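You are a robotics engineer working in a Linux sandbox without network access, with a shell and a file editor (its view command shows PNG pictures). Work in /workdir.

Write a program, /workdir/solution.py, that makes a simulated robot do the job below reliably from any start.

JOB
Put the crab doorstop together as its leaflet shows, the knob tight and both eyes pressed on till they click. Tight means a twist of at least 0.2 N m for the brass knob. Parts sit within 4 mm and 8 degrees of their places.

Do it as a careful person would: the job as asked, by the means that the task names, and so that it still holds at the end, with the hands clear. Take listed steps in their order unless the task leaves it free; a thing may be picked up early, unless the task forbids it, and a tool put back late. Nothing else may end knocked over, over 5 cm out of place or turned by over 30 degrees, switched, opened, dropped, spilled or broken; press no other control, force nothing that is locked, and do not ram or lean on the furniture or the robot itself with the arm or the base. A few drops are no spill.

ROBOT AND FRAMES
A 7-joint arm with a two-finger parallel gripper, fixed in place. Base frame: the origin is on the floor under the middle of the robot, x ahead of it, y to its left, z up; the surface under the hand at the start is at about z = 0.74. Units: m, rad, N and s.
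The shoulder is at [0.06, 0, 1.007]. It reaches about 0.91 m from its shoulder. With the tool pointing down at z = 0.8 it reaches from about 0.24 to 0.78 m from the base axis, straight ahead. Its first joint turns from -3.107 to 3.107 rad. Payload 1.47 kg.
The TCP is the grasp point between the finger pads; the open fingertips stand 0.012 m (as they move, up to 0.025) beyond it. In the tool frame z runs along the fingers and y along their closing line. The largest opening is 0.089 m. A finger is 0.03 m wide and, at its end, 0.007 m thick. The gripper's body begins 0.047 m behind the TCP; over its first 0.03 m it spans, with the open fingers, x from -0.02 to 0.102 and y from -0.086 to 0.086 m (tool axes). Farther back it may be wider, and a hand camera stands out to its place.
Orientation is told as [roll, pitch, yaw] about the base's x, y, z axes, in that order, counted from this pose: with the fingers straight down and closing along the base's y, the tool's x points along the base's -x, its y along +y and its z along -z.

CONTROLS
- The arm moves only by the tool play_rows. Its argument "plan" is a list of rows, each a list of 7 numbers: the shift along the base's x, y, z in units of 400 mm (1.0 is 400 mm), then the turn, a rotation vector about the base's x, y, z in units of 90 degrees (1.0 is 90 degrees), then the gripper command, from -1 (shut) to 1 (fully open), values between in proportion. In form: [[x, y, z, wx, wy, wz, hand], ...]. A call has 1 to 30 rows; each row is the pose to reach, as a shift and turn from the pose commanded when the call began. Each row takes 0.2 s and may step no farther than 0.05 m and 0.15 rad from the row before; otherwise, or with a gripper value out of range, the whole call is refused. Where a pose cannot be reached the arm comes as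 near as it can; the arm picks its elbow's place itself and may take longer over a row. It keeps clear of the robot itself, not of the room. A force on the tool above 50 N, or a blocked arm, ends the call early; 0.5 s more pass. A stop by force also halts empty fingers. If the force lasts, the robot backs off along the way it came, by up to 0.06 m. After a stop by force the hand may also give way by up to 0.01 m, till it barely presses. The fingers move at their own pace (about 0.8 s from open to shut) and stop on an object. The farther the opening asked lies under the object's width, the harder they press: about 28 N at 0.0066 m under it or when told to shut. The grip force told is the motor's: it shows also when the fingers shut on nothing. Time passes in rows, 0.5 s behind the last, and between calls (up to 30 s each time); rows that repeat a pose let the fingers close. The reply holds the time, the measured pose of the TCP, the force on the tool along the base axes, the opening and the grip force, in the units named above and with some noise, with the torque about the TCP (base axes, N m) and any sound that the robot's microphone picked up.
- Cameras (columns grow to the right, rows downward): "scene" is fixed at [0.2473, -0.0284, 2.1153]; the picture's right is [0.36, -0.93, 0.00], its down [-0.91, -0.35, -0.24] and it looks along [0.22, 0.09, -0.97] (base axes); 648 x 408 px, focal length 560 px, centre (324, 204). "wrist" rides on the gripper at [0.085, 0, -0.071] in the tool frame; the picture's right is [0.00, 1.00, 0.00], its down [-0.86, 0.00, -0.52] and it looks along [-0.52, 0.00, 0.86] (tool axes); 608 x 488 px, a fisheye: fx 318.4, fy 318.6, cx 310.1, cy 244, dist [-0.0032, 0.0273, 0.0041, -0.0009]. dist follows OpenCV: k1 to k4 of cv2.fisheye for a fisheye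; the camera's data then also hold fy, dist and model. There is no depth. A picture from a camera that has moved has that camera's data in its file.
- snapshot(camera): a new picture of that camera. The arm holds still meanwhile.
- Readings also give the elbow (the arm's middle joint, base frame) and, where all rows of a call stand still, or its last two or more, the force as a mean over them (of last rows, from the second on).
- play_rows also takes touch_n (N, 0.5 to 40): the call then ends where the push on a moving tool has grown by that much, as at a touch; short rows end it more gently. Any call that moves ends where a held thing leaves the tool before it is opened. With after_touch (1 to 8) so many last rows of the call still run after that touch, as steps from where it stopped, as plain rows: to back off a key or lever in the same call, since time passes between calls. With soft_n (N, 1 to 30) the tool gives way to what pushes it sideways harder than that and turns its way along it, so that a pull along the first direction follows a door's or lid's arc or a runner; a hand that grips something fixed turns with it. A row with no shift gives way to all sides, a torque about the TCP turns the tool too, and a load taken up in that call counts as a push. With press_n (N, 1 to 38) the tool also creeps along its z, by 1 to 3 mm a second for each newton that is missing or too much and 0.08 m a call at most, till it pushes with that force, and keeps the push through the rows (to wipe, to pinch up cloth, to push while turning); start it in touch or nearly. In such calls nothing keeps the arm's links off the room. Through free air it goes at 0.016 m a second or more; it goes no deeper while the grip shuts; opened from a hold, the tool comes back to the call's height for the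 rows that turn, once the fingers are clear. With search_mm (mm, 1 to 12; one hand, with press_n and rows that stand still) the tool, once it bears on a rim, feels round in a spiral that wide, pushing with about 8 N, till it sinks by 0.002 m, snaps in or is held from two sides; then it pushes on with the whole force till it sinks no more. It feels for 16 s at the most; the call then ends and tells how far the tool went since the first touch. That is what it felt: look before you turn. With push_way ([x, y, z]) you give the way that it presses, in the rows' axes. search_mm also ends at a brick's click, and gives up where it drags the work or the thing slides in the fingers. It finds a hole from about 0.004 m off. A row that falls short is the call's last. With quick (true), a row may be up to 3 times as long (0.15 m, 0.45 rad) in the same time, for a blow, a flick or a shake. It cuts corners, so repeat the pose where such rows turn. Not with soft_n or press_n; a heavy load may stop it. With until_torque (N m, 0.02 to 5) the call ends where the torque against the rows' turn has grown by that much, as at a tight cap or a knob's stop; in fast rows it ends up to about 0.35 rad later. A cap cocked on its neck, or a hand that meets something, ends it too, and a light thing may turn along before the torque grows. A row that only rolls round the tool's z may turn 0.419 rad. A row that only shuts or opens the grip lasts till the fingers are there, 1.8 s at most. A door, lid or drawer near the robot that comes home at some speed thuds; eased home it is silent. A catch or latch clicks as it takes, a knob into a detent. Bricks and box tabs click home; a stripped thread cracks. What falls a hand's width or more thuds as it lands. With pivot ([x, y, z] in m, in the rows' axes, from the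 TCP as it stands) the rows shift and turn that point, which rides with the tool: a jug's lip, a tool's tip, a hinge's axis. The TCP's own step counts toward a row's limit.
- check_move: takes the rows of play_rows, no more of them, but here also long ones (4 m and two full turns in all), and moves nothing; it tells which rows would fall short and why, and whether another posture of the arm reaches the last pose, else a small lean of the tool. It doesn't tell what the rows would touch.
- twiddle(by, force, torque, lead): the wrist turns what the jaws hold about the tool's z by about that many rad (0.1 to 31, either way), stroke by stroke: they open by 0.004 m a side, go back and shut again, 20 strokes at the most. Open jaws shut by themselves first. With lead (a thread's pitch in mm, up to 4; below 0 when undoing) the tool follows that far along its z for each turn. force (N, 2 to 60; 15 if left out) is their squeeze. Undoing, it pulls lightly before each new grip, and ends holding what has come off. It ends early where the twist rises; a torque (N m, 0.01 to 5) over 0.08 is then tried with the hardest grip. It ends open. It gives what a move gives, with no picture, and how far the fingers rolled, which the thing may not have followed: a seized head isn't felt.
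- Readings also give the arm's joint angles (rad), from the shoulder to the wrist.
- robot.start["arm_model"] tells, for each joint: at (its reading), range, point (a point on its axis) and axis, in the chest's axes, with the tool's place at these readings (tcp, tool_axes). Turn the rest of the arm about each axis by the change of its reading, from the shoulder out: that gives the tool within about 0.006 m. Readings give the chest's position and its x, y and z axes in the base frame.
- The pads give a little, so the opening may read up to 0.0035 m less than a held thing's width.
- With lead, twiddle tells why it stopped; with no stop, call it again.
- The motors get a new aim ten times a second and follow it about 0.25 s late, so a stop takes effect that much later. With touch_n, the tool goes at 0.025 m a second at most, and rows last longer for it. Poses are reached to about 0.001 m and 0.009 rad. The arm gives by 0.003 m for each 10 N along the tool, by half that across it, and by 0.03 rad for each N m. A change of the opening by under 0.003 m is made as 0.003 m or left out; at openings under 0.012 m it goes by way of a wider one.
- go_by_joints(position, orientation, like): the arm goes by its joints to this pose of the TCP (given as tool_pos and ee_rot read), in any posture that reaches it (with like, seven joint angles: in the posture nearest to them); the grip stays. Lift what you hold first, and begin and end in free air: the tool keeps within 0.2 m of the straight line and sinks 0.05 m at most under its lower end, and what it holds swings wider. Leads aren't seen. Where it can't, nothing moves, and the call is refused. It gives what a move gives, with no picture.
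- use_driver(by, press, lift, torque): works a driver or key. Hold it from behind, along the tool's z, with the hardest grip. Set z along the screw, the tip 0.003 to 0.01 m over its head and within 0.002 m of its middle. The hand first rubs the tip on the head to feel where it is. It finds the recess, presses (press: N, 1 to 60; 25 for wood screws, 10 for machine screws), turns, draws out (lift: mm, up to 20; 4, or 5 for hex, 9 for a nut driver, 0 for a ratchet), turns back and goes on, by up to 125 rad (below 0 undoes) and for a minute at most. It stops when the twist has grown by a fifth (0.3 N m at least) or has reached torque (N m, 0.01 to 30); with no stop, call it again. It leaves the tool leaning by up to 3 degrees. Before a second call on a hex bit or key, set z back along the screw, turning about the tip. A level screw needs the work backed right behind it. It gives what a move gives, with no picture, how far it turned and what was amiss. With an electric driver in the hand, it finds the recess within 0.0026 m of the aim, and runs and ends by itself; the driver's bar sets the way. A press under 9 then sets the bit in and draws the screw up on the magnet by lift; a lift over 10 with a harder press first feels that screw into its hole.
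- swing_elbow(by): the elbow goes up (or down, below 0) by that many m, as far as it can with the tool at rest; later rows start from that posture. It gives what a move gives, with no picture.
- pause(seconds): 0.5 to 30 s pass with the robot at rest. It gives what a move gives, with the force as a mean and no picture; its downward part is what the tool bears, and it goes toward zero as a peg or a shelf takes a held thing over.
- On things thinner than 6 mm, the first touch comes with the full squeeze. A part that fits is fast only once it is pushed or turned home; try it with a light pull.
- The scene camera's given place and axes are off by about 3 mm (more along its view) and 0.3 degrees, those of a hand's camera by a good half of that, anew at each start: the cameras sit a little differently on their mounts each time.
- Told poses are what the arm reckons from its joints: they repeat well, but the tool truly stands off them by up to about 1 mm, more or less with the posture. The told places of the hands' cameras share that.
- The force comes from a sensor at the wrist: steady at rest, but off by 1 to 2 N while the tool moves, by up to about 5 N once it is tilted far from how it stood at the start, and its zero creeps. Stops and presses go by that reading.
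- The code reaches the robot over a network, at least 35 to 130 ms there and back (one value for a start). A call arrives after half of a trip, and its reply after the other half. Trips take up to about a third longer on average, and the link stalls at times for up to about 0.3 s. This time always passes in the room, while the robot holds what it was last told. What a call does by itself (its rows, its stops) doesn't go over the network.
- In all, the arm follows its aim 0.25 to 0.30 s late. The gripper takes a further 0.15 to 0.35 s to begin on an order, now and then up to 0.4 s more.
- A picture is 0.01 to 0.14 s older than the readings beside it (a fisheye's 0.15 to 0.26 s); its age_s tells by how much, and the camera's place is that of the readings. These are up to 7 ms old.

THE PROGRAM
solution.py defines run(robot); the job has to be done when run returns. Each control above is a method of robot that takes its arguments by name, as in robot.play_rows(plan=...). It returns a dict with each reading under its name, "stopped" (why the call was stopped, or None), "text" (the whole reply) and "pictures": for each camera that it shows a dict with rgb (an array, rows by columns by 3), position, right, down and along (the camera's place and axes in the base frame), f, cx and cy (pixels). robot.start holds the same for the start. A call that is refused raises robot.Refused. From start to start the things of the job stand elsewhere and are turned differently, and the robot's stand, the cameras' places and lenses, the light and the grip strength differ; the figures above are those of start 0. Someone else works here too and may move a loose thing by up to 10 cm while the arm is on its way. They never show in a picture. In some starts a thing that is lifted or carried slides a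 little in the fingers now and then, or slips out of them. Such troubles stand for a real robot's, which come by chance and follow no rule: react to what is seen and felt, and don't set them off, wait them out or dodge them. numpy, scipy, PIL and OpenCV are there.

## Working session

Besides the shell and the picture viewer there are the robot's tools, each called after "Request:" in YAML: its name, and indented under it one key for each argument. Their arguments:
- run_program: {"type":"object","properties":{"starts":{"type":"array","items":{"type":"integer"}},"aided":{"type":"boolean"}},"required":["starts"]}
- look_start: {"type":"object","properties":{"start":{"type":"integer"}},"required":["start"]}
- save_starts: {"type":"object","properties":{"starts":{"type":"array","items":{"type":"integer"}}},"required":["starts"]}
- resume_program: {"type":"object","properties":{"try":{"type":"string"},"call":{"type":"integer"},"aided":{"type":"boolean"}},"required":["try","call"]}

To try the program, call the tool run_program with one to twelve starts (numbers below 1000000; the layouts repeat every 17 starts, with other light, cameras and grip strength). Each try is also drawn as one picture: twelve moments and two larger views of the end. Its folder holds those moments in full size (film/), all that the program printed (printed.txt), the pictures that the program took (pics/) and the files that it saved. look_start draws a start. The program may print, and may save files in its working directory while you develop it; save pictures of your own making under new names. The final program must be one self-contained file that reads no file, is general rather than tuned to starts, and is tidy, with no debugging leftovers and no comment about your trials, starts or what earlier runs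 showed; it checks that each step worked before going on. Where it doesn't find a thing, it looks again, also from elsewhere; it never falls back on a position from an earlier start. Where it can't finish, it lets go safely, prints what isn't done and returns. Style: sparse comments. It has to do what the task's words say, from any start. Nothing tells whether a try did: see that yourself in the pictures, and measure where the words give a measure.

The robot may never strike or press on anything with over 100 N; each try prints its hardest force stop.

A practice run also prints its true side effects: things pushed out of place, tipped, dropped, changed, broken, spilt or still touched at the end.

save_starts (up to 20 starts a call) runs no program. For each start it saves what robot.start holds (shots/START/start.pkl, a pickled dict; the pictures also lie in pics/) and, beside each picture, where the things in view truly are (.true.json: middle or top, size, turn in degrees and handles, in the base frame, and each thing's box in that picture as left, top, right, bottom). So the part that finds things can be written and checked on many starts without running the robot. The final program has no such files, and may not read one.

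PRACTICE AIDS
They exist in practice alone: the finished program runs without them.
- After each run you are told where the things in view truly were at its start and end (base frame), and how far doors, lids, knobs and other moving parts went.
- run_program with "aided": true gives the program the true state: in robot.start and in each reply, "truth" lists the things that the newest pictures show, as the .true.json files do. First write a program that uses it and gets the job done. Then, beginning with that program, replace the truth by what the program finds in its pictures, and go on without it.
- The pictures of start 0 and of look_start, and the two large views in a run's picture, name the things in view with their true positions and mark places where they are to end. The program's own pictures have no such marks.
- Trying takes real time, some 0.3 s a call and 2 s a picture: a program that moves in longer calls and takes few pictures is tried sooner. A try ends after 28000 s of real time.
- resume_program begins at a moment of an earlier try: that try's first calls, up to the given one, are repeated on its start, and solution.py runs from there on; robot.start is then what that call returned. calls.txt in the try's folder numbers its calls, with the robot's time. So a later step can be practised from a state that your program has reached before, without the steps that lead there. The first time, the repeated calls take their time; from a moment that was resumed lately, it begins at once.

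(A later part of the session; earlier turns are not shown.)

```bash
cd /workdir; f(){ grep -v "found" runs/$1/trace.txt | awk -F'[][ ]+' -v a=$2 -v b=$3 '$2>=a && $2<=b' | sed -E 's/ +/ /g; s/grip\((w[0-9.]+,awk[0-9]+),[^)]*\)/\1/' | cut -c1-190; echo; }; f 025_start15 88 103; f 024_start3 192 203; f 024_start3 312 345 | grep -v look_round
```

```text
[ 89 994] play_rows {'touch_n': 6} z 29.7 F [-0.1 0.3 -1.5] Tz -0.01 gap 0.0245 
[ 90 995] shut on 15.6
[ 91 997] play_rows {'touch_n': 5} z 40.9 F [ 0. 0.5 -1.6] Tz -0.02 gap 0.0156 
[ 91 997] mount eye [17.0,-42.0,42.8,0.0,0.0,0.0]
[ 91 997] lower [17.0,-42.0,42.8,0.0,0.0,0.0] 
[ 94 1001] v14 track_held eye[677.7,21.4,67.8,-0.2,0.0,1.0] d [ 0.13 0.09 -0.27 0.02 0.1 0.03] shows [0.97 0.73] 31
[ 94 1001] v14 track_crab shell[720.1,39.7,29.9,-0.0,-0.0,-89.2] d [-0.05 -0.33 -0.13 -0. -0. -0.06] shows [0.83 1. ] 149
[ 98 1006] play_rows {'touch_n': 5} z 81.0 F [ 0. 0.2 -1.4] Tz -0.01 gap 0.0156 stopped in row 5: touch
[ 99 1024] play_rows {'press_n': 6, 'search_mm': 5, 'push_way': [0, 0, -1]} z 73.9 F [ 5.4 -9.5 4. ] Tz -0.06 gap 0.0156 the tool went since the first touch: [-0.0013, 0.0006, -0.0005]
[ 99 1024] -> False
[100 1025] play_rows {'touch_n': 5} z 74.1 F [-2.1 1.1 0.6] Tz -0.01 gap 0.0156 stopped in row 3: touch
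[101 1026] play_rows {'touch_n': 8} z 74.0 F [-2.9 1.4 0. ] Tz -0.01 gap 0.0156 
[103 1028] TROUBLE the eye is caught
[103 1028] recover

[192 953] play_rows {'touch_n': 10} z 58.2 F [ 0.1 0.4 -1.2] Tz -0.02 gap 0.014 
[192 953] mount pincer [34.0,-40.0,16.0,0.0,0.0,-62.0]
[192 953] lower [34.0,-40.0,16.0,0.0,0.0,-62.0] 
[195 957] v34 track_held pincer[669.1,8.4,44.5,-0.1,-0.1,-153.1] d [-0.53 -0.19 0.89 -0.06 -0.08 0.43] shows [0.86 0.97] 36
[195 957] v34 track_crab belly[710.3,42.2,0.3,-0.0,0.0,-90.5] d [-0.48 0.19 0.29 -0. 0. -0.03] shows [0.92 0.83] 77
[199 964] play_rows {'touch_n': 5} z 40.7 F [-2.2 0. 0.7] Tz 0.03 gap 0.014 
[201 966] confirm pincer[669.8,8.3,15.2,-0.4,0.1,-152.6] [34.0,-40.0,16.0,0.0,0.0,-62.0]
[203 968] v35 confirm pincer[668.9,8.0,12.8,-0.1,0.3,-152.6] d [ 0.96 -0.11 -2.42 -0.13 0.22 -0.05] shows [1. 0.99] 53
[203 968] lose pincer[669.8,8.3,15.2,-0.4,0.1,-152.6]
[203 968] TROUBLE the pincer is not seated
[203 968] recover

[313 1303] v52 confirm eye[666.5,26.2,41.8,0.1,-0.3,59.2] d [-0.28 0.38 -0.75 -0.06 -0.25 0.19] shows [0.94 0.47] 31
[313 1303] pick eye[810.1,-273.3,-0.0,-0.0,-0.0,0.0] w15.5,awk21
[316 1308] v53 grasp eye[810.3,-273.7,-0.1,0.0,0.0,0.0] d [ 0.17 -0.41 -0.14 0. 0.01 0. ] shows [0.48 0.83] 27
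[316 1308] lose eye[810.1,-273.3,-0.0,-0.0,-0.0,0.0]
[316 1308] TROUBLE the eye is not where it was
[316 1308] recover
[318 1313] play_rows {'touch_n': 8} z 149.9 F [ 0.3 -0.2 0.6] Tz -0.04 gap 0.0244 
[319 1315] survey
[328 1325] v55 track_crab shell[709.1,42.7,29.9,-0.0,0.0,-91.1] d [-0.19 -0.17 -0.1 -0. -0. -0.06] shows [0.84 0.98] 153
[330 1331] go_by_joints {} z 259.5 F [ 0.1 0.4 -0.1] Tz -0.02 gap 0.0888 [-0.007, -0.29, 0.007, 2.244, 0.0, 1.185, 0.0]
[339 1348] seek eye [ 806.33 -270.57 15. ] v 57 eye[811.4,-274.0,0.0,-0.0,-0.0,-106.2] [0. 0.63 0.6 0.72]
[339 1348] pick eye[811.4,-274.0,0.0,-0.0,-0.0,-106.2] w15.5,awk28
[342 1357] v60 grasp eye[811.2,-273.1,-0.1,-0.0,0.0,-106.2] d [-0.74 -0.47 -0.09 -0. 0. 0. ] shows [0.5 0.86] 20
[342 1357] lose eye[811.4,-274.0,0.0,-0.0,-0.0,-106.2]
[342 1357] TROUBLE the eye is not where it was
[342 1357] recover
[344 1362] play_rows {'touch_n': 8} z 150.2 F [ 0. -0.3 1. ] Tz -0.01 gap 0.0244 
[345 1364] survey
```

```bash
cd /workdir; ls; wc -l src/*.py; cat dev/build.py
```

```text
dev
pics
runs
shots
solution.py
src
src_ctx2
src_ctx3
src_ctx5
src_ctx6
start0
v
  311 src/a_geo.py
  502 src/b_see.py
  175 src/c_arm.py
   97 src/d_grip.py
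  703 src/e_job.py
 1788 total
import sys
s=''.join(open('/workdir/src/'+f).read() for f in ('a_geo.py','b_see.py','c_arm.py','d_grip.py','e_job.py'))
for extra in sys.argv[1:]: s+='\n\n'+open(f'/workdir/dev/{extra}.py').read()
open('/workdir/solution.py','w').write(s); compile(s,'solution.py','exec'); print(len(s.split('\n')),'lines')
```

```bash
cd /workdir; cat src/e_job.py | head -420
```

```text
# ---------------------------------------------------------------- the job

STEPS = LIMB_SEATS + [('shell', SHELL_SEAT), ('knob', KNOB_SEAT)] + [('eye', seat) for seat in EYE_SEATS]
ORDER = ['leg', 'paddle', 'pincer', 'shell', 'knob', 'eye']
NAMES = {'leg': 'walking leg', 'paddle': 'swimming paddle', 'pincer': 'pincer', 'shell': 'carapace',
         'knob': 'brass knob', 'eye': 'eye', 'belly': 'belly'}
# How far above its seat a part first meets its peg, stud or pin, and how high it may come to rest on it.
ENTRY = {'leg': 13, 'paddle': 13, 'pincer': 13, 'shell': 40, 'knob': 15, 'eye': 8}
LANDING = {'leg': 3, 'paddle': 3, 'pincer': 3, 'shell': 2.5, 'knob': 10, 'eye': 4.5}
KNOB_TORQUE = 0.3

# How widely a pose is sought: x, y, z and the three turns.
ON_TABLE = [(2.5, 2.5, 0.3, 0.1, 0.1, 2), (5, 5, 4, 3, 6, 5)]
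IN_HAND = [(1, 0.5, 0.5, 0.2, 0.2, 0.4), (3, 0.5, 5, 0.4, 8, 0.4), (8, 0.5, 8, 0.4, 20, 0.4)]
IN_PINCH = [(2, 1.5, 1.5, 2, 2, 3), (5, 2, 5, 6, 15, 8)]
ON_SEAT = [(1, 1, 1, 1.5, 1.5, 2), (4, 4, 5, 5, 5, 5)]
CRAB = [(1.5, 1.5, 0.4, 0.01, 0.01, 1), (6, 6, 0.4, 0.01, 0.01, 5)]


def lookout(x, y, z=335.0):
    """The tool pose that puts the camera here, looking straight down."""
    return pose(x, y, z, rz=-90) @ pose(rx=180) @ inv(CAMERA_MOUNT)


LOOKOUTS = [lookout(586, y) for y in (-200, 40, 280)]
MORE_LOOKOUTS = [lookout(*place) for place in ((680, 240, 290), (690, 0, 300), (680, -230, 290),
                                               (480, -120, 300), (480, 130, 300), (560, 380, 300))]


class Bench:
    """What is known of the things on the table, and the looking that finds it out."""

    def __init__(self, robot):
        self.arm = Arm(robot)
        self.wood = self.ground = None
        self.mount_error = np.eye(4)
        self.belly = self.leaflet = None
        self.held = self.in_hand = self.hold = None
        self.parts, self.boards, self.lost = [], [], []

    def things(self, *without):
        every = [self.belly, self.leaflet, *self.boards, *self.parts]
        return [t for t in every if t and t is not self.held and t not in without]

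    def loose(self):
        return [part for part in self.parts if part.seat is None and part is not self.held]

    def fitted(self):
        return [part for part in self.parts if part.seat is not None]

    def open_steps(self):
        return [(kind, seat) for kind, seat in STEPS if not any(part.seat is seat for part in self.parts)]

    def sits(self, part, seat):
        error = inv(self.belly.pose @ seat) @ part.pose
        turn = 0 if part.kind in ROUND else abs(heading(error))
        return norm(error[:3, 3]) < 3.5 and max(tilt(error), turn) < 6

    def missing(self, *kinds):
        return sum(kind in kinds for kind, _ in STEPS) - sum(part.kind in kinds for part in self.parts)

    def lose(self, part):
        if part in self.parts:
            self.parts.remove(part)
            self.lost.append(part)

    def moving(self, tool):
        """The hand and its load with the tool at this pose."""
        if self.held:
            return hand(tool, self.hold.width) + [self.held.at(tool @ self.in_hand)]
        return hand(tool, self.arm.opening)

    def route(self, tool):
        """Up, across and down."""
        start = self.arm.aim
        for height in (125, 150, 180, 220, 260):
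            top = [raised(end, max(0, height - end[2, 3])) for end in (start, tool)]
            across = between(*top)
            if all(clearance(self.moving(row), self.things(), 8) >= 8 for row in across):
                break
        up = between(start, top[0], 30) if top[0][2, 3] > start[2, 3] else []
        down = between(top[1], tool, 30) if top[1][2, 3] > tool[2, 3] else []
        return [drawn_in(row) for row in up + across + down]

    def unfold(self):
        if not self.arm.glide(self.route(HOME)):
            self.arm.play(between(self.arm.aim, aloft(self.arm.aim)))
        self.arm.swing(HOME)

    def travel(self, tool):
        """Goes to a pose, by way of other postures if the present one does not lead there."""
        def arrived():
            return self.arm.glide(self.route(tool))

        if (self.arm.contorted() and not self.held) or not arrived():
            self.unfold()
            if not arrived():
                self.arm.swing(aloft(tool))
                if not arrived():
                    raise Trouble('a pose is out of reach')

    def look(self, tool=None):
        if tool is not None:
            self.travel(tool)
        self.arm.rest(0.8)
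        picture = self.arm.robot.snapshot(camera='wrist')['pictures']['wrist']
        if self.wood is None:
            self.wood = np.median(log_colour(picture['rgb'])[60:290, 150:460, :2], (0, 1))
        view = View(picture, self.arm.gap, self.wood, self.mount_error)
        if self.held:
            view.load = [self.held.at(view.tool @ self.in_hand)]
        return view

    def look_round(self, place, height):
        """Three close pictures of a place, from different sides."""
        views = []
        for yaw in (70, 180, 290):
            tool = drawn_in(pose(*place[:2], height, rz=yaw + bearing(pose(*place))) @ pose(40) @ FINGERS_DOWN)
            while clearance(hand(tool, FULL_OPENING), self.things(), 10) < 10:
                tool = pose(-10) @ tool
            views.append(self.look(tool))
        return views

    def begin(self):
        """Finds the belly, calibrates the camera on it and finds the parts."""
        views = []
        for tool in LOOKOUTS + MORE_LOOKOUTS:
            views.append(self.look(tool))
            if len(views) >= len(LOOKOUTS):
                self.leaflet = find_leaflet(views)
                bellies = [hit for view in views for hit in spot(view, 'belly', pose(), self.things())]
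                if bellies:
                    break
        else:
            raise Trouble('the belly is nowhere to be seen')
        belly = max(bellies, key=lambda hit: hit[0])[1]
        close = self.look_round(belly.middle, 112)
        error, belly.pose = calibrate(views + close, belly)
        for view in views + close:
            view.frame = view.told @ error
        if any(view.shows(belly, [])[0] < 0.6 for view in close):
            raise Trouble('the belly has moved')
        self.mount_error, self.belly = error, belly
        self.find_parts(views)

    def survey(self):
        views = [self.look(tool) for tool in LOOKOUTS]
        self.leaflet = find_leaflet(views) or self.leaflet
        self.find_crab(views)
        self.strike_off(self.loose(), views)
        self.find_parts(views)
        if self.anchor() is self.belly and self.strike_off(self.fitted(), views):
            self.find_parts(views)

    def strike_off(self, parts, views):
        """Forgets those of the parts that are no longer in their places; tells whether there were any."""
        gone = [part for part in parts if not self.still_there(part, views)]
        for part in gone:
            self.lose(part)
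        return bool(gone)

    def still_there(self, part, views):
        for view in sorted(views, key=lambda view: norm(view.eye - part.middle))[:2]:
            others = self.things(part) + view.load
            edges, colour = view.shows(locate(view, part, others, (1, 1, 0.5, 1, 1, 1.5)), others)
            if edges > 0.6 and colour > 0.5:
                return True
        return False

    def find_crab(self, views):
        anchor = self.anchor()
        try:
            self.track_crab(min(views, key=lambda view: norm(view.eye - self.belly.middle)))
        except Trouble:
            hits = [hit for view in views for hit in spot(view, anchor.kind, pose(z=anchor.pose[2, 3]), [])]
            if not hits:
                raise
            self.put_crab(max(hits, key=lambda hit: hit[0])[1].pose @ inv(anchor.pose))
        view = min(views, key=lambda view: norm(view.eye - self.belly.middle))
        for part in self.fitted():
            edges, colour = view.shows(part, self.things(part) + view.load)
            if 0 < edges < 0.5 and colour < 0.3:
                self.lose(part)

    def find_parts(self, views):
        """Looks for the parts that are not accounted for, from more places if need be."""
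        as_laid_out = ORDER if self.ground is None else LIMBS if self.missing(*LIMBS) > 2 else ()
        fresh, searched = views, []
        for tool in MORE_LOOKOUTS + [None]:
            for kind in as_laid_out:
                self.find_laid_out(kind, fresh)
            if self.ground and not self.held:
                for kind in ORDER:
                    self.find_strays(kind, fresh, searched)
            if not self.missing(*ORDER) or self.held or tool is None:
                break
            fresh = [self.look(tool)]
            views = views + fresh
        limbs = [part for part in self.loose()
                 if racked(part) and all(board.distance(part.pose[:3, 3]) > 4 for board in self.boards)]
        boards = find_boards(limbs, views, self.parts)
        self.boards = boards + [board for board in self.boards if clearance([board], boards) > 0]
        if self.ground is None or not self.missing(*ORDER):
            self.ground, self.lost = Ground(views, self.things(self.leaflet)), []

    def find_laid_out(self, kind, views):
        """Finds limbs on their boards, and other parts that stand on the table."""
        rest = pose(z=RAIL if kind in LIMBS else 0)
        hits = [(merit - norm(thing.middle - view.eye) / 2000, thing) for view in views if self.missing(kind)
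                for merit, thing in spot(view, kind, rest, self.things(*self.boards))]
        for _, thing in sorted(hits, key=lambda hit: -hit[0]):
            twin = any(norm(thing.middle - other.middle) < 10 for other in self.things())
            shadow = kind == 'eye' and clearance([thing], filter(racked, self.parts)) < 7
            if self.missing(kind) and not twin and not shadow and clearance([thing], self.things(*self.boards)) > -3:
                self.parts.append(thing)

    def find_strays(self, kind, views, searched):
        """Takes a close look at the likeliest patches of a missing part's colour."""
        last_seen = [part.middle for part in self.lost if part.kind == kind] or [self.belly.middle]
        leads = [(oddness + min(norm((place - at)[:2]) for at in last_seen) / 100
                  + 2 * (not self.ground.lookup(self.ground.known, place)), place)
                 for view in views if self.missing(kind) for place, oddness in patches(view, kind, self.things())]
        for doubt, place in sorted(leads, key=lambda lead: lead[0]):
            new = all(norm(place - at) > 35 for other, at in searched if other == kind)
            if self.missing(kind) and new and doubt < 5 and len(searched) < 6:
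                thing = seek(self.look_round(place, 135), kind, place, self.things())
                if thing:
                    thing.seat = next((seat for k, seat in self.open_steps()
                                       if k == kind and k not in ROUND and self.sits(thing, seat)), None)
                    self.parts.append(thing)
                else:
                    searched.append((kind, place))

    def anchor(self):
        """The part by which the crab is best seen."""
        return next((part for part in self.fitted() if part.kind == 'shell'), self.belly)

    def put_crab(self, change):
        for part in [self.belly, *self.fitted()]:
            part.pose = change @ part.pose

    def track_crab(self, view):
        anchor = self.anchor()
        level = anchor.at(raised(levelled(anchor.pose), 0 if anchor is self.belly else SHELL_SEAT[2, 3]))
        found = recognise(view, level, self.things(anchor) + view.load, CRAB)
        if not found:
            raise Trouble('the crab is not where it was')
        self.put_crab(found.pose @ inv(anchor.pose))

    def check_hold(self):
        if self.arm.gap < 3:
            raise Trouble(f'the {NAMES[self.held.kind]} has slipped from the fingers')

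    def track_held(self, view):
        """Measures how the part sits in the fingers."""
        self.check_hold()
        spreads = IN_HAND if self.hold in grips(self.held.kind) else IN_PINCH
        found = recognise(view, view.load[0], [], spreads, view.tool @ pose(z=10))
        if not found:
            raise Trouble(f'the {NAMES[self.held.kind]} cannot be made out in the fingers')
        self.held.pose, self.in_hand, view.load = found.pose, inv(view.tool) @ found.pose, [found]


class Job(Bench):
    def __init__(self, robot):
        super().__init__(robot)
        self.mishaps = []

    # ------------------------------------------------------------ handling

    def in_the_way(self, part, frame, grip):
        """What keeps the hand from getting at the part, at this pose, with this grip."""
        tool = frame @ grip.pose
        fingers, bodies = zip(hand(tool, grip.width), *(hand(backed(tool, back), grip.opening) for back in (0, 25, 55)))
        others = sorted(self.things(part), key=lambda other: norm(other.middle - tool[:3, 3]))
        return (other for other in others if clearance(fingers, [other], 0.5) < 0.5
                or clearance(bodies, [other], 5) < 5 or other.distance(wrist(tool)) < 70)

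    def fits(self, part, frame, grip):
        tool = frame @ grip.pose
        return (grip.handy(frame) and in_reach(tool) and not any(same_pinch(tool, other) for other in self.mishaps)
                and not any(self.in_the_way(part, frame, grip)))

    @contextlib.contextmanager
    def trying(self, tool):
        """Remembers a pose of the hand that led to trouble, so that others are tried first."""
        try:
            yield
        except Trouble:
            self.mishaps.append(tool)
            raise

    def grasp(self, part, grip):
        name = NAMES[part.kind]
        self.arm.opening = grip.opening
        clear = 55 if part.kind in LIMBS else 42
        view = self.look(backed(part.pose @ grip.pose, clear))
        found = recognise(view, part, self.things(part), ON_TABLE[:1 if part.kind in ROUND else 2])
        if not found:
            self.lose(part)
            raise Trouble(f'the {name} is not where it was')
        part.pose = found.pose
        tool = part.pose @ grip.pose
        self.arm.steer(backed(tool, clear - 6))
        met = self.arm.feel(tool, 6, 5) and apart(self.arm.tool, tool)[0] > 3
        if not met:
            self.arm.grip(0)
        if met or abs(self.arm.gap - grip.width - 0.5) > 3.5 + grip.width / 20:
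            self.release(grip)
            self.lose(part)
            raise Trouble(f'the fingers did not get the {name}')

    def pick(self, part, grip):
        with self.trying(part.pose @ grip.pose):
            self.grasp(part, grip)
            self.held, self.hold, part.seat = part, grip, None
            self.in_hand = inv(self.arm.tool) @ part.pose
            self.in_hand[1, 3] = inv(grip.pose)[1, 3]
            self.lift(12)

    def lift(self, height):
        """Lifts the held part, or lets it go if it is caught."""
        start = self.arm.aim
        if not self.arm.lift(height, 5 if self.held.kind in ROUND else 10):
            self.check_hold()
            self.arm.feel(start, 8)
            name = NAMES[self.held.kind]
            self.let_go()
            raise Trouble(f'the {name} is caught')

    def release(self, grip):
        self.arm.grip(grip.opening)
        self.arm.move(drawn_in(backed(self.arm.aim, 40)), 15)

    def let_go(self):
        self.held.pose = self.arm.tool @ self.in_hand
        self.held = None
        self.release(self.hold)

    def set_down(self, frame):
        """Lays the held part on the table."""
        view = self.look(raised(frame @ inv(self.in_hand), 35))
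        self.check_hold()
        with contextlib.suppress(Trouble):
            self.track_held(view)
            self.arm.steer(raised(frame @ inv(self.in_hand), 12))
        self.arm.feel(raised(frame @ inv(self.in_hand), -2), 3, 2)
        self.check_hold()
        part = self.held
        self.let_go()
        part.pose = frame

    # ------------------------------------------------------------ making room

    def footprint(self, frame):
        """Per open limb seat, with the belly at this pose: the limb there and the hand that brings it."""
        return [(kind, [Thing(kind, frame @ seat), *hand(frame @ seat @ grips(kind)[0].pose, 23)])
                for kind, seat in self.open_steps() if kind in LIMBS]

    def room(self, frame, thing):
        """The gap between a thing and what is still to be built on the belly at this pose."""
        stage = ORDER.index(thing.kind) if racked(thing) else len(ORDER)
        built = [t for kind, group in self.footprint(frame) if ORDER.index(kind) <= stage for t in group]
        return clearance(built + [self.belly.at(frame)], [thing], 10)

    def within_reach(self, frame):
        """Whether the arm reaches every open limb seat with the belly at this pose."""
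        return all(any(in_reach(pose(4) @ frame @ seat @ grip.pose)
                       and clearance(hand(frame @ seat @ grip.pose, grip.opening), [self.belly.at(frame)]) > 0.5
                       for grip in grips(kind)) for kind, seat in self.open_steps() if kind in LIMBS)

    def best_belly_place(self):
        movable = [part for part in self.loose() if not racked(part)]
        fixed = self.things(self.belly, *self.fitted(), *movable)
        margin = 0.5 if self.fitted() else 3
        if all(self.room(self.belly.pose, t) > margin for t in fixed) and self.within_reach(self.belly.pose):
            return self.belly.pose
        best = math.inf, None
        for shift in sorted(itertools.product(range(-60, 61, 5), repeat=2), key=norm):
            frame = pose(*shift) @ self.belly.pose
            cost = any(shift) * 0.7 + norm(shift) / 40
            if cost < best[0]:
                cost += sum(2 * max(0, 5 - self.room(frame, t)) for t in fixed)
            if cost < best[0]:
                cost += sum(self.room(frame, t) < 5 for t in movable) + 50 * (not self.within_reach(frame))
                cost += 5 * max(0, 3 - clearance([t.at(pose(*shift) @ t.pose) for t in self.fitted()], fixed, 3))
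                best = min(best, (cost, frame), key=lambda option: option[0])
        return best[1]

    def free_places(self, part, rest, obstacles):
        """Poses on bare table, the nearest and roomiest first."""
        gaps = self.ground.gaps(self.things(part) + obstacles)
        spots = Ground.SPOTS[::4, ::4].reshape(-1, 3)
        spots = spots[(spots[:, 0] > 380) & (abs(spots[:, 1]) < 400)]
        options = []
        for turn in range(-180, 180, 30):
            laid = part.at(pose(rz=heading(part.pose) + turn) @ rest)
            shifts = spots - laid.middle * (1, 1, 0)
            gap = self.ground.lookup(gaps, shifts[:, None] + laid.cloud).min(1)
            costs = norm((spots - part.middle)[:, :2], axis=1) + abs(turn) / 3 - 4 * np.minimum(gap, 35)
            options += [(cost, shift, laid.pose) for cost, shift in zip(costs[gap > 12], shifts[gap > 12])]
        return (pose(*shift) @ frame for _, shift, frame in sorted(options, key=lambda option: option[0]))

    def ways_to_lay(self, part):
        """Upright, else on its side, else anyhow; each with the grips of which one must then fit."""
        kind, upright = part.kind, RESTS[part.kind][0]
        yield upright, self.seat_grips(part) or grips(kind)
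        if tilt(part.pose) > 30 and kind != 'shell':
            spun = [RESTS[kind][1] @ pose(rz=spin) for spin in range(0, 360, 30)]
            for rest in spun if kind in ROUND else ON_ITS_SIDE:
                yield rest, first(2, turning_grips(kind, rest, upright))
            if kind == 'knob':
                yield RESTS[kind][2], first(2, turning_grips(kind, RESTS[kind][2], RESTS[kind][1]))
        # A limb that is left leaning falls on its side.
        for lean in (40, -40, 0) if kind in LIMBS and abs(part.pose[2, 1]) < 0.5 else (0,):
            laid = part.at(pose(rx=lean) @ pose(rz=90 - heading(part.pose @ pose(rz=90))) @ part.pose)
            yield inv(levelled(laid.pose)) @ raised(laid.pose, -laid.bottom), None
```

```bash
cd /workdir; cat src/e_job.py | sed -n 420,710p
```

```text
    def plan_shift(self, part, belly, keep_clear=()):
        """A grip and a new place for a part."""
        def suits(frame, grip, onward):
            roughly = nudged(frame, part.shape.middle, np.outer((0, 1, -1), (7, 5, 0, 0, 0, 3)))
            return (self.fits(part, frame, grip) and self.room(belly, part.at(frame)) >= 10
                    and (onward is None or any(all(self.fits(part, at, then) for at in roughly) for then in onward)))

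        obstacles = [*keep_clear, self.belly.at(belly)] + [Thing(kind, belly @ seat) for kind, seat in LIMB_SEATS]
        for rest, onward in self.ways_to_lay(part):
            ways = ([self.hold] if part is self.held else
                    (grip for grip in turning_grips(part.kind, part.pose, rest) if self.fits(part, part.pose, grip)))
            for grip in first(3, (grip for grip in ways if grip.handy(rest))):
                places = (frame for frame in self.free_places(part, rest, obstacles)
                          if max(apart(frame, part.pose)) > 15 and in_reach(pose(4) @ frame @ grip.pose)
                          and (onward is None or any(in_reach(frame @ then.pose) for then in onward)))
                for frame in itertools.islice(places, 200):
                    if suits(frame, grip, onward):
                        return part, grip, frame
        return None

    def plan_clearing(self, part, belly):
        """A plan to shift another part that keeps the hand from this one."""
        ways = [grip for rest in RESTS[part.kind] for grip in first(80, turning_grips(part.kind, part.pose, rest))]
        blocked = [(list(self.in_the_way(part, part.pose, grip)), grip) for grip in ways if in_reach(part.pose @ grip.pose)]
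        movable, tried = self.parts if self.anchor() is self.belly else self.loose(), []
        for others, grip in sorted(blocked, key=lambda option: sum(1 + (t.seat is not None) for t in option[0])):
            if set(others) <= set(movable):
                for other in set(others) - set(tried):
                    tried.append(other)
                    plan = self.plan_shift(other, belly, hand(part.pose @ grip.pose, grip.opening))
                    if plan:
                        return plan
        return None

    def plan_escape(self, part):
        """Slides that free a part between the limbs: the crab backs off, or shoves it outwards and returns."""
        def gap(shift, things, enough):
            return clearance([t.at(pose(*shift) @ t.pose) for t in crab], things, enough)

        crab = [self.belly, *self.fitted()]
        others = self.things(part, *crab)
        if gap((0, 0), [part], 25) == 25 or part.bottom > 5:
            return []
        spare = gap((0, 0), others, 2)
        shifts = [shift for shift in np.mgrid[-90:91:10, -90:91:10].reshape(2, -1).T
                  if all(gap(shift * share, others, 2) >= spare for share in (1, 0.7, 0.35))]
        back = max((shift for shift in shifts if shift[0] <= 0), key=lambda s: gap(s, [part], 30) - norm(s) / 10)
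        if gap(back, [part], 30) > 25:
            return [back]
        outwards = (part.middle - self.belly.middle)[:2]
        shove = max(shifts, key=lambda shift: shift @ outwards / norm(outwards) - norm(shift) / 2)
        return [shift for shift in (shove, back - shove) if shift.any()]

    def shift(self, part, grip, frame):
        tangled = part is not self.held and clearance([part], [self.belly, *self.fitted()]) < 5
        if part is not self.held:
            self.pick(part, grip)
        with self.trying(frame @ grip.pose):
            self.set_down(frame)
        self.mishaps = []
        if tangled or tilt(frame) > 30 or self.missing(*ORDER):
            self.survey()

    def relocate(self, part, belly):
        plan = self.plan_shift(part, belly) or (part is not self.held and self.plan_clearing(part, belly))
        if plan:
            return self.shift(*plan)
        slides = [] if part is self.held else self.plan_escape(part)
        if not slides:
            self.mishaps = []
            raise Trouble(f'there is no way to move the {NAMES[part.kind]}')
        for shift in slides:
            self.slide_crab(shift)
        self.survey()

    def slide_crab(self, shift):
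        handle = self.anchor()
        ways = [grip for grip in grips(handle.kind)
                if all(self.fits(handle, at, grip) for at in (handle.pose, pose(*shift) @ handle.pose))]
        if not ways:
            self.mishaps = []
            raise Trouble('the hand cannot get at the crab')
        with self.trying(handle.pose @ ways[0].pose):
            self.grasp(handle, ways[0])
        self.arm.move(pose(*np.multiply(shift, 1 + 3.5 / norm(shift))) @ self.arm.aim, 4)
        self.release(ways[0])
        self.put_crab(pose(*shift))
        self.track_crab(self.look())

    def make_room(self):
        """Does one thing that clears the way for the limbs; tells whether any was needed."""
        if self.anchor() is not self.belly:
            return False
        frame = self.best_belly_place()
        for part in self.loose():
            if not racked(part) and self.room(frame, part) < 5:
                self.relocate(part, frame)
                return True
        if apart(frame, self.belly.pose)[0] > 1:
            self.slide_crab((frame - self.belly.pose)[:2, 3])
            return True
        return False

    # ------------------------------------------------------------ assembling

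    def goal(self, kind, seat, grip):
        """Where a part has to go; a round one turned so that the camera is behind it."""
        frame = self.belly.pose @ seat
        if kind == 'eye' and self.anchor() is not self.belly:
            frame = self.anchor().pose @ inv(SHELL_SEAT) @ seat
        if kind in ROUND:
            frame = frame @ pose(rz=-90 - heading(grip.pose @ FINGERS_DOWN))
        return frame

    def seat_grips(self, part, seats=None):
        """The grips with which the part can be put on one of its open seats."""
        seats = seats or [seat for kind, seat in self.open_steps() if kind == part.kind]
        return [grip for grip in grips(part.kind) if not (part.kind == 'knob' and grip.awkward)
                and any(self.fits(part, self.goal(part.kind, seat, grip), grip) for seat in seats)]

    def take(self, kind):
        """Picks up a part and tells its seat, or first lays one out so that it can be picked up."""
        parts = [part for part in self.loose() if part.kind == kind]
        if not parts:
            raise Trouble(f'no {NAMES[kind]} is to be seen')
        plans = []
        for part in parts:
            ways = [grip for grip in grips(kind) if tilt(part.pose) < 30 and self.fits(part, part.pose, grip)]
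            options = [(seat, grip) for k, seat in self.open_steps() if k == kind and ways
                       for grip in first(1, (grip for grip in self.seat_grips(part, [seat]) if grip in ways))]
            plans += [((racked(part), len(options), grip.awkward, norm(part.middle - (self.belly.pose @ seat)[:3, 3])),
                       part, seat, grip) for seat, grip in options]
            if not options and not racked(part) and (plan := self.plan_shift(part, self.belly.pose)):
                return self.shift(*plan)
        if not plans:
            return self.relocate(parts[0], self.belly.pose)
        _, part, seat, grip = min(plans, key=lambda plan: plan[0])
        self.pick(part, grip)
        return seat

    def lower(self, seat, aside):
        """Lowers the held part onto its seat; tells whether it went down far enough."""
        def height():
            self.check_hold()
            return (self.arm.tool @ self.in_hand)[2, 3] - goal[2, 3]

        kind = self.held.kind
        view = self.look(raised(self.goal(kind, seat, self.hold), ENTRY[kind] + 16) @ inv(self.in_hand))
        self.track_held(view)
        if kind != 'shell':
            self.track_crab(view)
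        elif np.median([view.shows(limb, view.load)[1] for limb in self.fitted()]) < 0.3:
            raise Trouble('the crab is not where it was')
        goal = self.goal(kind, seat, self.hold)
        if kind in ROUND:
            goal = goal @ pose(rz=heading(inv(goal) @ self.held.pose))
        tool = goal @ inv(self.in_hand) @ pose(*aside)
        self.arm.steer(raised(tool, ENTRY[kind] + 3))
        self.arm.sounds = ''
        self.arm.feel(raised(tool, -1.5), 5)
        if height() > LANDING[kind] and kind in ROUND:
            return self.arm.grope() and height() < ENTRY[kind] - 1
        if 1.5 < height() < ENTRY[kind] - 0.5 and kind not in ROUND:
            self.arm.press(5)
        return height() < LANDING[kind]

    def tighten(self):
        """Screws the knob down; tells whether it got tight on the carapace, and else undoes it."""
        rolled, tight = self.arm.twist(58, KNOB_TORQUE)
        if tight and rolled > 20:
            return True
        self.arm.twist(-rolled - 3, 1)
        self.arm.grip(0)
        return False

    def press_home(self, eye):
        """Presses the eye ever harder with the shut fingertips; tells whether it clicked."""
        def clicked():
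            return 'snap' in self.arm.sounds.rpartition('pop')[2]

        top = moved(eye.pose, (0, 0, EYE_HEIGHT + fingertip(0)))
        tool = pose(*top, rz=heading(self.belly.pose) - 90) @ FINGERS_DOWN
        self.arm.grip(0)
        self.arm.steer(raised(tool, 8))
        if self.arm.feel(raised(tool, -3), 5):
            for force in (14, 22, 30, 38):
                if not clicked():
                    self.arm.press(force)
            if not clicked():
                self.arm.feel(raised(self.arm.aim, -2), 5, 0.3)
        self.arm.move(raised(self.arm.aim, 25), 15)
        self.arm.grip(FULL_OPENING)
        return clicked()

    def confirm(self, part, seat):
        found = recognise(self.look(), part, self.things(part), ON_SEAT)
        if not (found and self.sits(found, seat)):
            self.lose(part)
            raise Trouble(f'the {NAMES[part.kind]} is not seated')
        part.pose, part.seat = found.pose, seat

    def mount(self, kind, seat):
        part = self.held
        for aside in ((0, 0), (0.9, 0), (-0.9, 0), (0, 0)):
            if self.lower(seat, aside) and (kind != 'knob' or self.tighten()):
                break
            self.lift(16)
        else:
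            raise Trouble(f'the {NAMES[kind]} does not go on')
        self.let_go()
        if kind in ROUND:
            part.pose = self.goal(kind, seat, self.hold)
        if kind == 'eye' and not self.press_home(part):
            raise Trouble('the eye does not click')
        self.confirm(part, seat)

    def advance(self):
        """Fits the next part, after whatever has to be moved for it."""
        for _ in range(12):
            kind = self.open_steps()[0][0]
            seat = None if self.make_room() else self.take(kind)
            if seat is not None:
                return self.mount(kind, seat)
        raise Trouble(f'no way was found to get at the {NAMES[kind]}')

    def withdraw(self):
        """Gets the hand up and away; a part that has got away is struck off."""
        self.arm.rest(0.5)
        if self.held and self.arm.gap < 3:
            self.held.pose = self.arm.tool @ self.in_hand
            self.lose(self.held)
            self.held = None
            self.arm.grip(self.hold.opening)
        elif not self.held and self.arm.opening == 0:
            self.arm.grip(self.arm.gap + 10)
        if self.arm.aim[2, 3] < 150:
            self.arm.lift(150 - self.arm.aim[2, 3], 8)
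        if not self.held:
            self.arm.grip(FULL_OPENING)

    def recover(self):
        self.withdraw()
        if not self.belly:
            return self.begin()
        self.survey()
        if self.held:
            self.relocate(self.held, self.belly.pose)

    def assemble(self):
        self.arm.swing(HOME)
        troubles, fresh = [], False
        while len(troubles) < 14:
            try:
                if not fresh:
                    self.recover()
                if not self.open_steps():
                    return
                self.advance()
                troubles, self.mishaps = [], []
                # All is looked over before the carapace hides the hubs, and at the end.
                fresh = len(self.fitted()) not in (len(LIMB_SEATS), len(STEPS))
            except (Trouble, self.arm.robot.Refused) as trouble:
                troubles.append(trouble)
                fresh = False
        raise troubles[-1]

    def leave(self):
        """Lays down what is held and clears the work."""
        self.withdraw()
        if self.held:
            self.relocate(self.held, self.belly.pose)
        self.travel(HOME)


def run(robot):
    job = Job(robot)
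    try:
        job.assemble()
        print('The crab doorstop is together.')
    except (Trouble, robot.Refused) as trouble:
        print(f'Stopped: {trouble}. Not fitted:', ', '.join(NAMES[kind] for kind, _ in job.open_steps()))
        with contextlib.suppress(Trouble, robot.Refused):
            job.leave()
```

```bash
cd /workdir; cat src/c_arm.py src/d_grip.py
```

```text
# ---------------------------------------------------------------- moving

SHOULDER = np.array([60.0, 0.0, 267.0])
HOME = pose(450, 0, 260, rz=180) @ FINGERS_DOWN


def bearing(frame):
    return math.atan2(frame[1, 3], frame[0, 3] - SHOULDER[0]) / DEG


def unpack(tool):
    """Position, swing away from the vertical and yaw, unwrapped as the last joint needs it."""
    axis = np.cross((0, 0, -1), tool[:3, 2])
    swing = axis / (norm(axis) + 1e-12) * math.atan2(norm(axis), -tool[2, 2]) / DEG
    yaw = heading(pose(0, 0, 0, *-swing) @ tool @ FINGERS_DOWN)
    return np.r_[tool[:3, 3], swing[:2], bearing(tool) + (yaw - bearing(tool)) % 360]


def pack(state):
    return pose(*state[:5]) @ pose(rz=state[5]) @ FINGERS_DOWN


def between(start, end, step=45.0):
    """Tool poses from start to end, a row apart."""
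    a, b = unpack(start), unpack(end)
    count = math.ceil(max(norm((b - a)[:3]) / step, (norm((b - a)[3:5]) + abs(b - a)[5]) / 8, 1))
    return [pack(state) for state in np.linspace(a, b, count + 1)[1:]]


def batches(frames):
    """As many rows at a time as turn the tool by less than half a turn."""
    return [frames[k:k + 21] for k in range(0, len(frames), 21)]


def wrist(tool):
    """Where the wrist's axes cross."""
    shoulder = moved(inv(tool), SHOULDER)
    return moved(tool, (*shoulder[:2] * 76 / norm(shoulder[:2]), -247))


def stretch(tool):
    """How far the wrist is from the shoulder; the straight arm spans 649."""
    return norm(wrist(tool) - SHOULDER)


def in_reach(tool):
    _, y, z = wrist(tool)
    return (abs(y) < 460 and z > 90 and 230 < stretch(tool) < 640 and 230 < stretch(backed(tool, 55)) < 645
            and 12 < unpack(tool)[5] - bearing(tool) < 348)


def drawn_in(tool):
    """The pose, moved towards the robot as far as the arm's length calls for."""
    while stretch(tool) > 645.5:
        tool = pose(*moved(pose(rz=bearing(tool)), (-1, 0, 0))) @ tool
    return tool


def aloft(tool):
    return drawn_in(raised(tool, max(0, 230 - tool[2, 3])))


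class Arm:
    def __init__(self, robot):
        self.robot = robot
        self.opening = FULL_OPENING
        self.sounds = ''
        self.note(robot.start, True)

    def note(self, reading, rebase):
        """Takes in a reply. With rebase, later moves count from the measured pose."""
        self.reading = reading
        self.sounds += str(reading.get('heard', ''))
        self.gap = reading['finger_gap'] * 1000
        self.tool = np.eye(4)
        self.tool[:3, :3] = Rotation.from_euler('xyz', reading['ee_rot']).as_matrix() @ FINGERS_DOWN[:3, :3]
        self.tool[:3, 3] = np.array(reading['tool_pos']) * 1000 - (0, 0, TABLE)
        if rebase:
            self.aim = self.tool

    def swing(self, tool):
        """Goes to a pose in free air by the joints, into an easy posture if there is a way."""
        goal = {'position': ((tool[:3, 3] + (0, 0, TABLE)) / 1000).tolist(),
                'orientation': Rotation.from_matrix((tool @ FINGERS_DOWN)[:3, :3]).as_euler('xyz').tolist()}
        for posture in ({'like': [bearing(tool) * DEG, -0.3, 0, 1.9, 0, 1.3, 0]}, {}):
            with contextlib.suppress(self.robot.Refused):
                return self.note(self.robot.go_by_joints(**goal, **posture), True)
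        raise Trouble('the arm finds no way')

    def contorted(self):
        joints = np.array(self.reading['joint angles']) / DEG
        return abs(joints[0] - bearing(self.tool)) > 75 or joints[5] < -10

    def rest(self, seconds):
        self.note(self.robot.pause(seconds=seconds), True)

    def plan(self, frames):
        return np.array([[*(frame[:3, 3] - self.aim[:3, 3]) / 400,
                          *Rotation.from_matrix(frame[:3, :3] @ self.aim[:3, :3].T).as_rotvec() / (90 * DEG),
                          2 * self.opening / FULL_OPENING - 1] for frame in frames]).tolist()

    def play(self, frames, **options):
        """Goes through these tool poses; tells whether it was stopped on the way."""
        for rows in batches(frames):
            reading = self.robot.play_rows(plan=self.plan(rows), **options)
            self.aim = rows[-1]
            stopped = bool(reading['stopped']) or 'out of reach' in reading['text']
            self.note(reading, stopped)
            if stopped:
                return True
        return False

    def follow(self, frames):
        if self.play(frames):
            raise Trouble(f"the arm stopped: {self.reading['stopped'] or 'out of reach'}")

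    def glide(self, frames):
        """Follows these poses while the arm's posture allows it; tells whether it got through."""
        for rows in batches(frames):
            if 'fall short' in self.robot.check_move(plan=self.plan(rows))['text']:
                return False
            self.follow(rows)
        return True

    def move(self, tool, step=45.0):
        self.follow(between(self.aim, tool, step))

    def steer(self, tool):
        """Moves, then corrects what the arm falls short by."""
        for _ in range(3):
            self.aim = self.tool
            self.follow(between(self.aim, tool, 15) + [tool])
            distance, angle = apart(self.tool, tool)
            if distance < 0.35 and angle < 0.35:
                break
        self.aim = self.tool

    def feel(self, tool, force, step=1.5):
        """Moves slowly; tells whether it met this force."""
        return self.play(between(self.aim, tool, step) + [tool], touch_n=force)

    def lift(self, height, limit):
        """Goes up; tells whether the tool came free with less than this pull."""
        return not self.feel(drawn_in(raised(self.aim, height)), limit, 5)

    def grip(self, opening):
        self.opening = min(opening, FULL_OPENING)
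        self.play([self.aim] * 2)

    def press(self, force):
        """Pushes straight down, yielding sideways so that nothing jams."""
        self.play([self.aim] * 12, press_n=force, soft_n=1, push_way=[0, 0, -1])
        self.aim = self.tool

    def grope(self):
        """Feels round for the pin under the held part; tells whether the part sank onto it."""
        self.play([self.aim] * 12, press_n=6, search_mm=5, push_way=[0, 0, -1])
        self.aim = self.tool
        return 'sank' in self.reading['text']

    def twist(self, angle, torque):
        """Screws what is between the fingers; tells by how much, and whether it reached the torque."""
        rolled = 0.0
        while abs(angle - rolled) > 1:
            rest = float(np.clip(angle - rolled, -31, 31))
            self.note(self.robot.twiddle(by=rest, lead=math.copysign(THREAD_PITCH, angle), torque=torque), True)
            self.opening = self.gap
            text = self.reading['text']
            step = float(re.search(r'fingers rolled: (\S+)', text)[1])
            rolled += step
            if 'stopped:' in text or abs(step) < 0.5:
                return rolled, 'rose to the torque' in text
        return rolled, False


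# ---------------------------------------------------------------- grips

# Where a limb can be pinched: across its faces (x, z), and across its edges (x, z, slope, width).
FACE_SITES = {'leg': [(24, 7), (41, 19), (55, 30), (68, 19), (79, -4)],
              'paddle': [(24, 7), (46, 12), (59, -7), (72, 10), (60, 20)],
              'pincer': [(24, 7), (48, -6), (52, 28), (74, 2), (70, 34)]}
HUB_SITES = [(x, 7, 90, 14) for x in (0, 9, 18.5)]
EDGE_SITES = {'leg': [(37.5, 14, -43, 11.5), (41.5, 18.5, -43, 11.7), (77.5, -2, 14, 10.5), (65, 20, 47, 14.5),
                      (59.5, 25.5, 47, 14.5), *HUB_SITES],
              'paddle': [(64, 13, -43, 40.5), (60, 6, 88, 44), *HUB_SITES],
              'pincer': [(78, 25.5, -31, 57.3), (66, 14, -41, 56.5), (58, 13, 95, 58), *HUB_SITES]}
# How far the fingertips go past a site, and how far it is off the pads' middle.
BITES = [(12, 0), (8, 0), (4.5, 0)] + [(depth, side * (15 - depth)) for depth in (7, 4.5, 3, 1.5) for side in (1, -1)]


class Grip:
    """The tool's pose in a part's frame. The less awkward, the better it holds."""

    def __init__(self, frame, width, room, awkward):
        self.pose, self.width, self.opening, self.awkward = frame, width, width + room, awkward

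    def handy(self, frame):
        """Whether the hand points down enough and is above the table, with the part at this pose."""
        tool = frame @ self.pose
        shapes = hand_shapes(round(self.width))[0], *hand_shapes(round(self.opening))
        return tool[2, 2] < -0.37 and all((shape.cloud @ tool[2, :3]).min() + tool[2, 3] > least
                                          for shape, least in zip(shapes, (0.7, 0, 7)))

    def clears(self, part):
        """Whether the fingers get round the part and meet it only with their pads."""
        tool = part.pose @ self.pose
        return all(clearance(hand(tool, gap), [part], 0) > -0.3 for gap in (self.width + 3, self.opening))


def top_grip(point, floor, width, room, yaw, lean):
    """The hand round a point of an upright part, the lowest fingertip corner at a given height."""
    depth, sin, cos = point[2] - floor, abs(math.sin(lean * DEG)), math.cos(lean * DEG)
    inset = min(15, depth / (2 * sin + 1e-9))
    back = (depth - inset * sin) / cos
    return Grip(pose(*point, rz=yaw) @ FINGERS_DOWN @ pose(ry=lean)
                @ pose(np.sign(lean) * (15 - inset), 0, back - fingertip(width)), width, room, abs(lean))


@functools.cache
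def grips(kind):
    """Ways to take an upright part, the best first."""
    if kind in LIMBS:
        return [top_grip((34, 0, 12), 1, LIMBS[kind][0], 9, 0, lean) for lean in (0, -4, -7, -10, 8, 16, 24)]
    if kind == 'belly':
        return [top_grip((0, 0, 60), 47, 8, 14, yaw, 0) for yaw in (270, 180, 0)]
    if kind == 'shell':
        return [top_grip((0, 0, 21), 12.5, width, 12, yaw, lean) for lean in (0, 7, 14, 21, 28, 35)
                for yaw, width in ((0, 38), (180, 38), (270, 52), (90, 52))]
    point, floor, width, room = ((0, 0, 14), 4.5, 31, 12) if kind == 'knob' else ((0, 0, 17), 3, 15.5, 9)
    return [top_grip(point, floor, width, room, 180 + yaw, lean) for lean in (0, 7, 14, 21, 28, 35, 42)
            for yaw in sorted(range(-150, 151, 30), key=abs)]


@functools.cache
def pinches(kind):
    """Ways to take a part from any side."""
    if kind in LIMBS:
        sites = [(pose(x, 0, z), LIMBS[kind][0]) for x, z in FACE_SITES[kind]]
        sites += [(pose(x, 0, z, ry=-slope) @ pose(rz=90), width) for x, z, slope, width in EDGE_SITES[kind]]
    elif kind in ROUND:
        height, width, length = (10.5, 31, 23) if kind == 'knob' else (17.2, 15.5, EYE_HEIGHT)
        sites = [(pose(z=height, rz=yaw), width) for yaw in range(0, 180, 15)] + [(pose(z=length / 2, rx=90), length)]
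    else:
        return []
    middle = shape_of(kind).cloud.mean(0)
    turns = [pose(ry=angle) @ pose(rz=flip) for angle in range(0, 360, 6) for flip in (0, 180)]
    bites = [(site, width, pose(-aside, 0, depth - fingertip(width)),
              0.4 * norm(site[:3, 3] - middle) + 0.5 * abs(aside) + 2 * (12 - depth))
             for site, width in sites for depth, aside in BITES]
    return [Grip(site @ turn @ bite, width, 8, awkward) for site, width, bite, awkward in bites for turn in turns]


def turning_grips(kind, start, end):
    """The grips that can take a part from one pose to another, whatever its heading, the best first."""
    def cost(grip):
        return grip.awkward + max(180 - tilt(frame @ grip.pose) for frame in (start, end))

    if max(tilt(start), tilt(end)) < 30:
        yield from (grip for grip in grips(kind) if grip.handy(start) and grip.handy(end))
    handy = [grip for grip in pinches(kind) if grip.handy(start) and grip.handy(end)]
    yield from (grip for grip in sorted(handy, key=cost) if grip.clears(Thing(kind, start)))


def same_pinch(a, b):
    """Whether the fingers close on the same spot and along the same line at two poses of the tool."""
    return abs(a[:3, 1] @ b[:3, 1]) > 0.94 and norm(moved(a, (0, 0, 12)) - moved(b, (0, 0, 12))) < 18


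def first(count, items):
    return list(itertools.islice(items, count))
```

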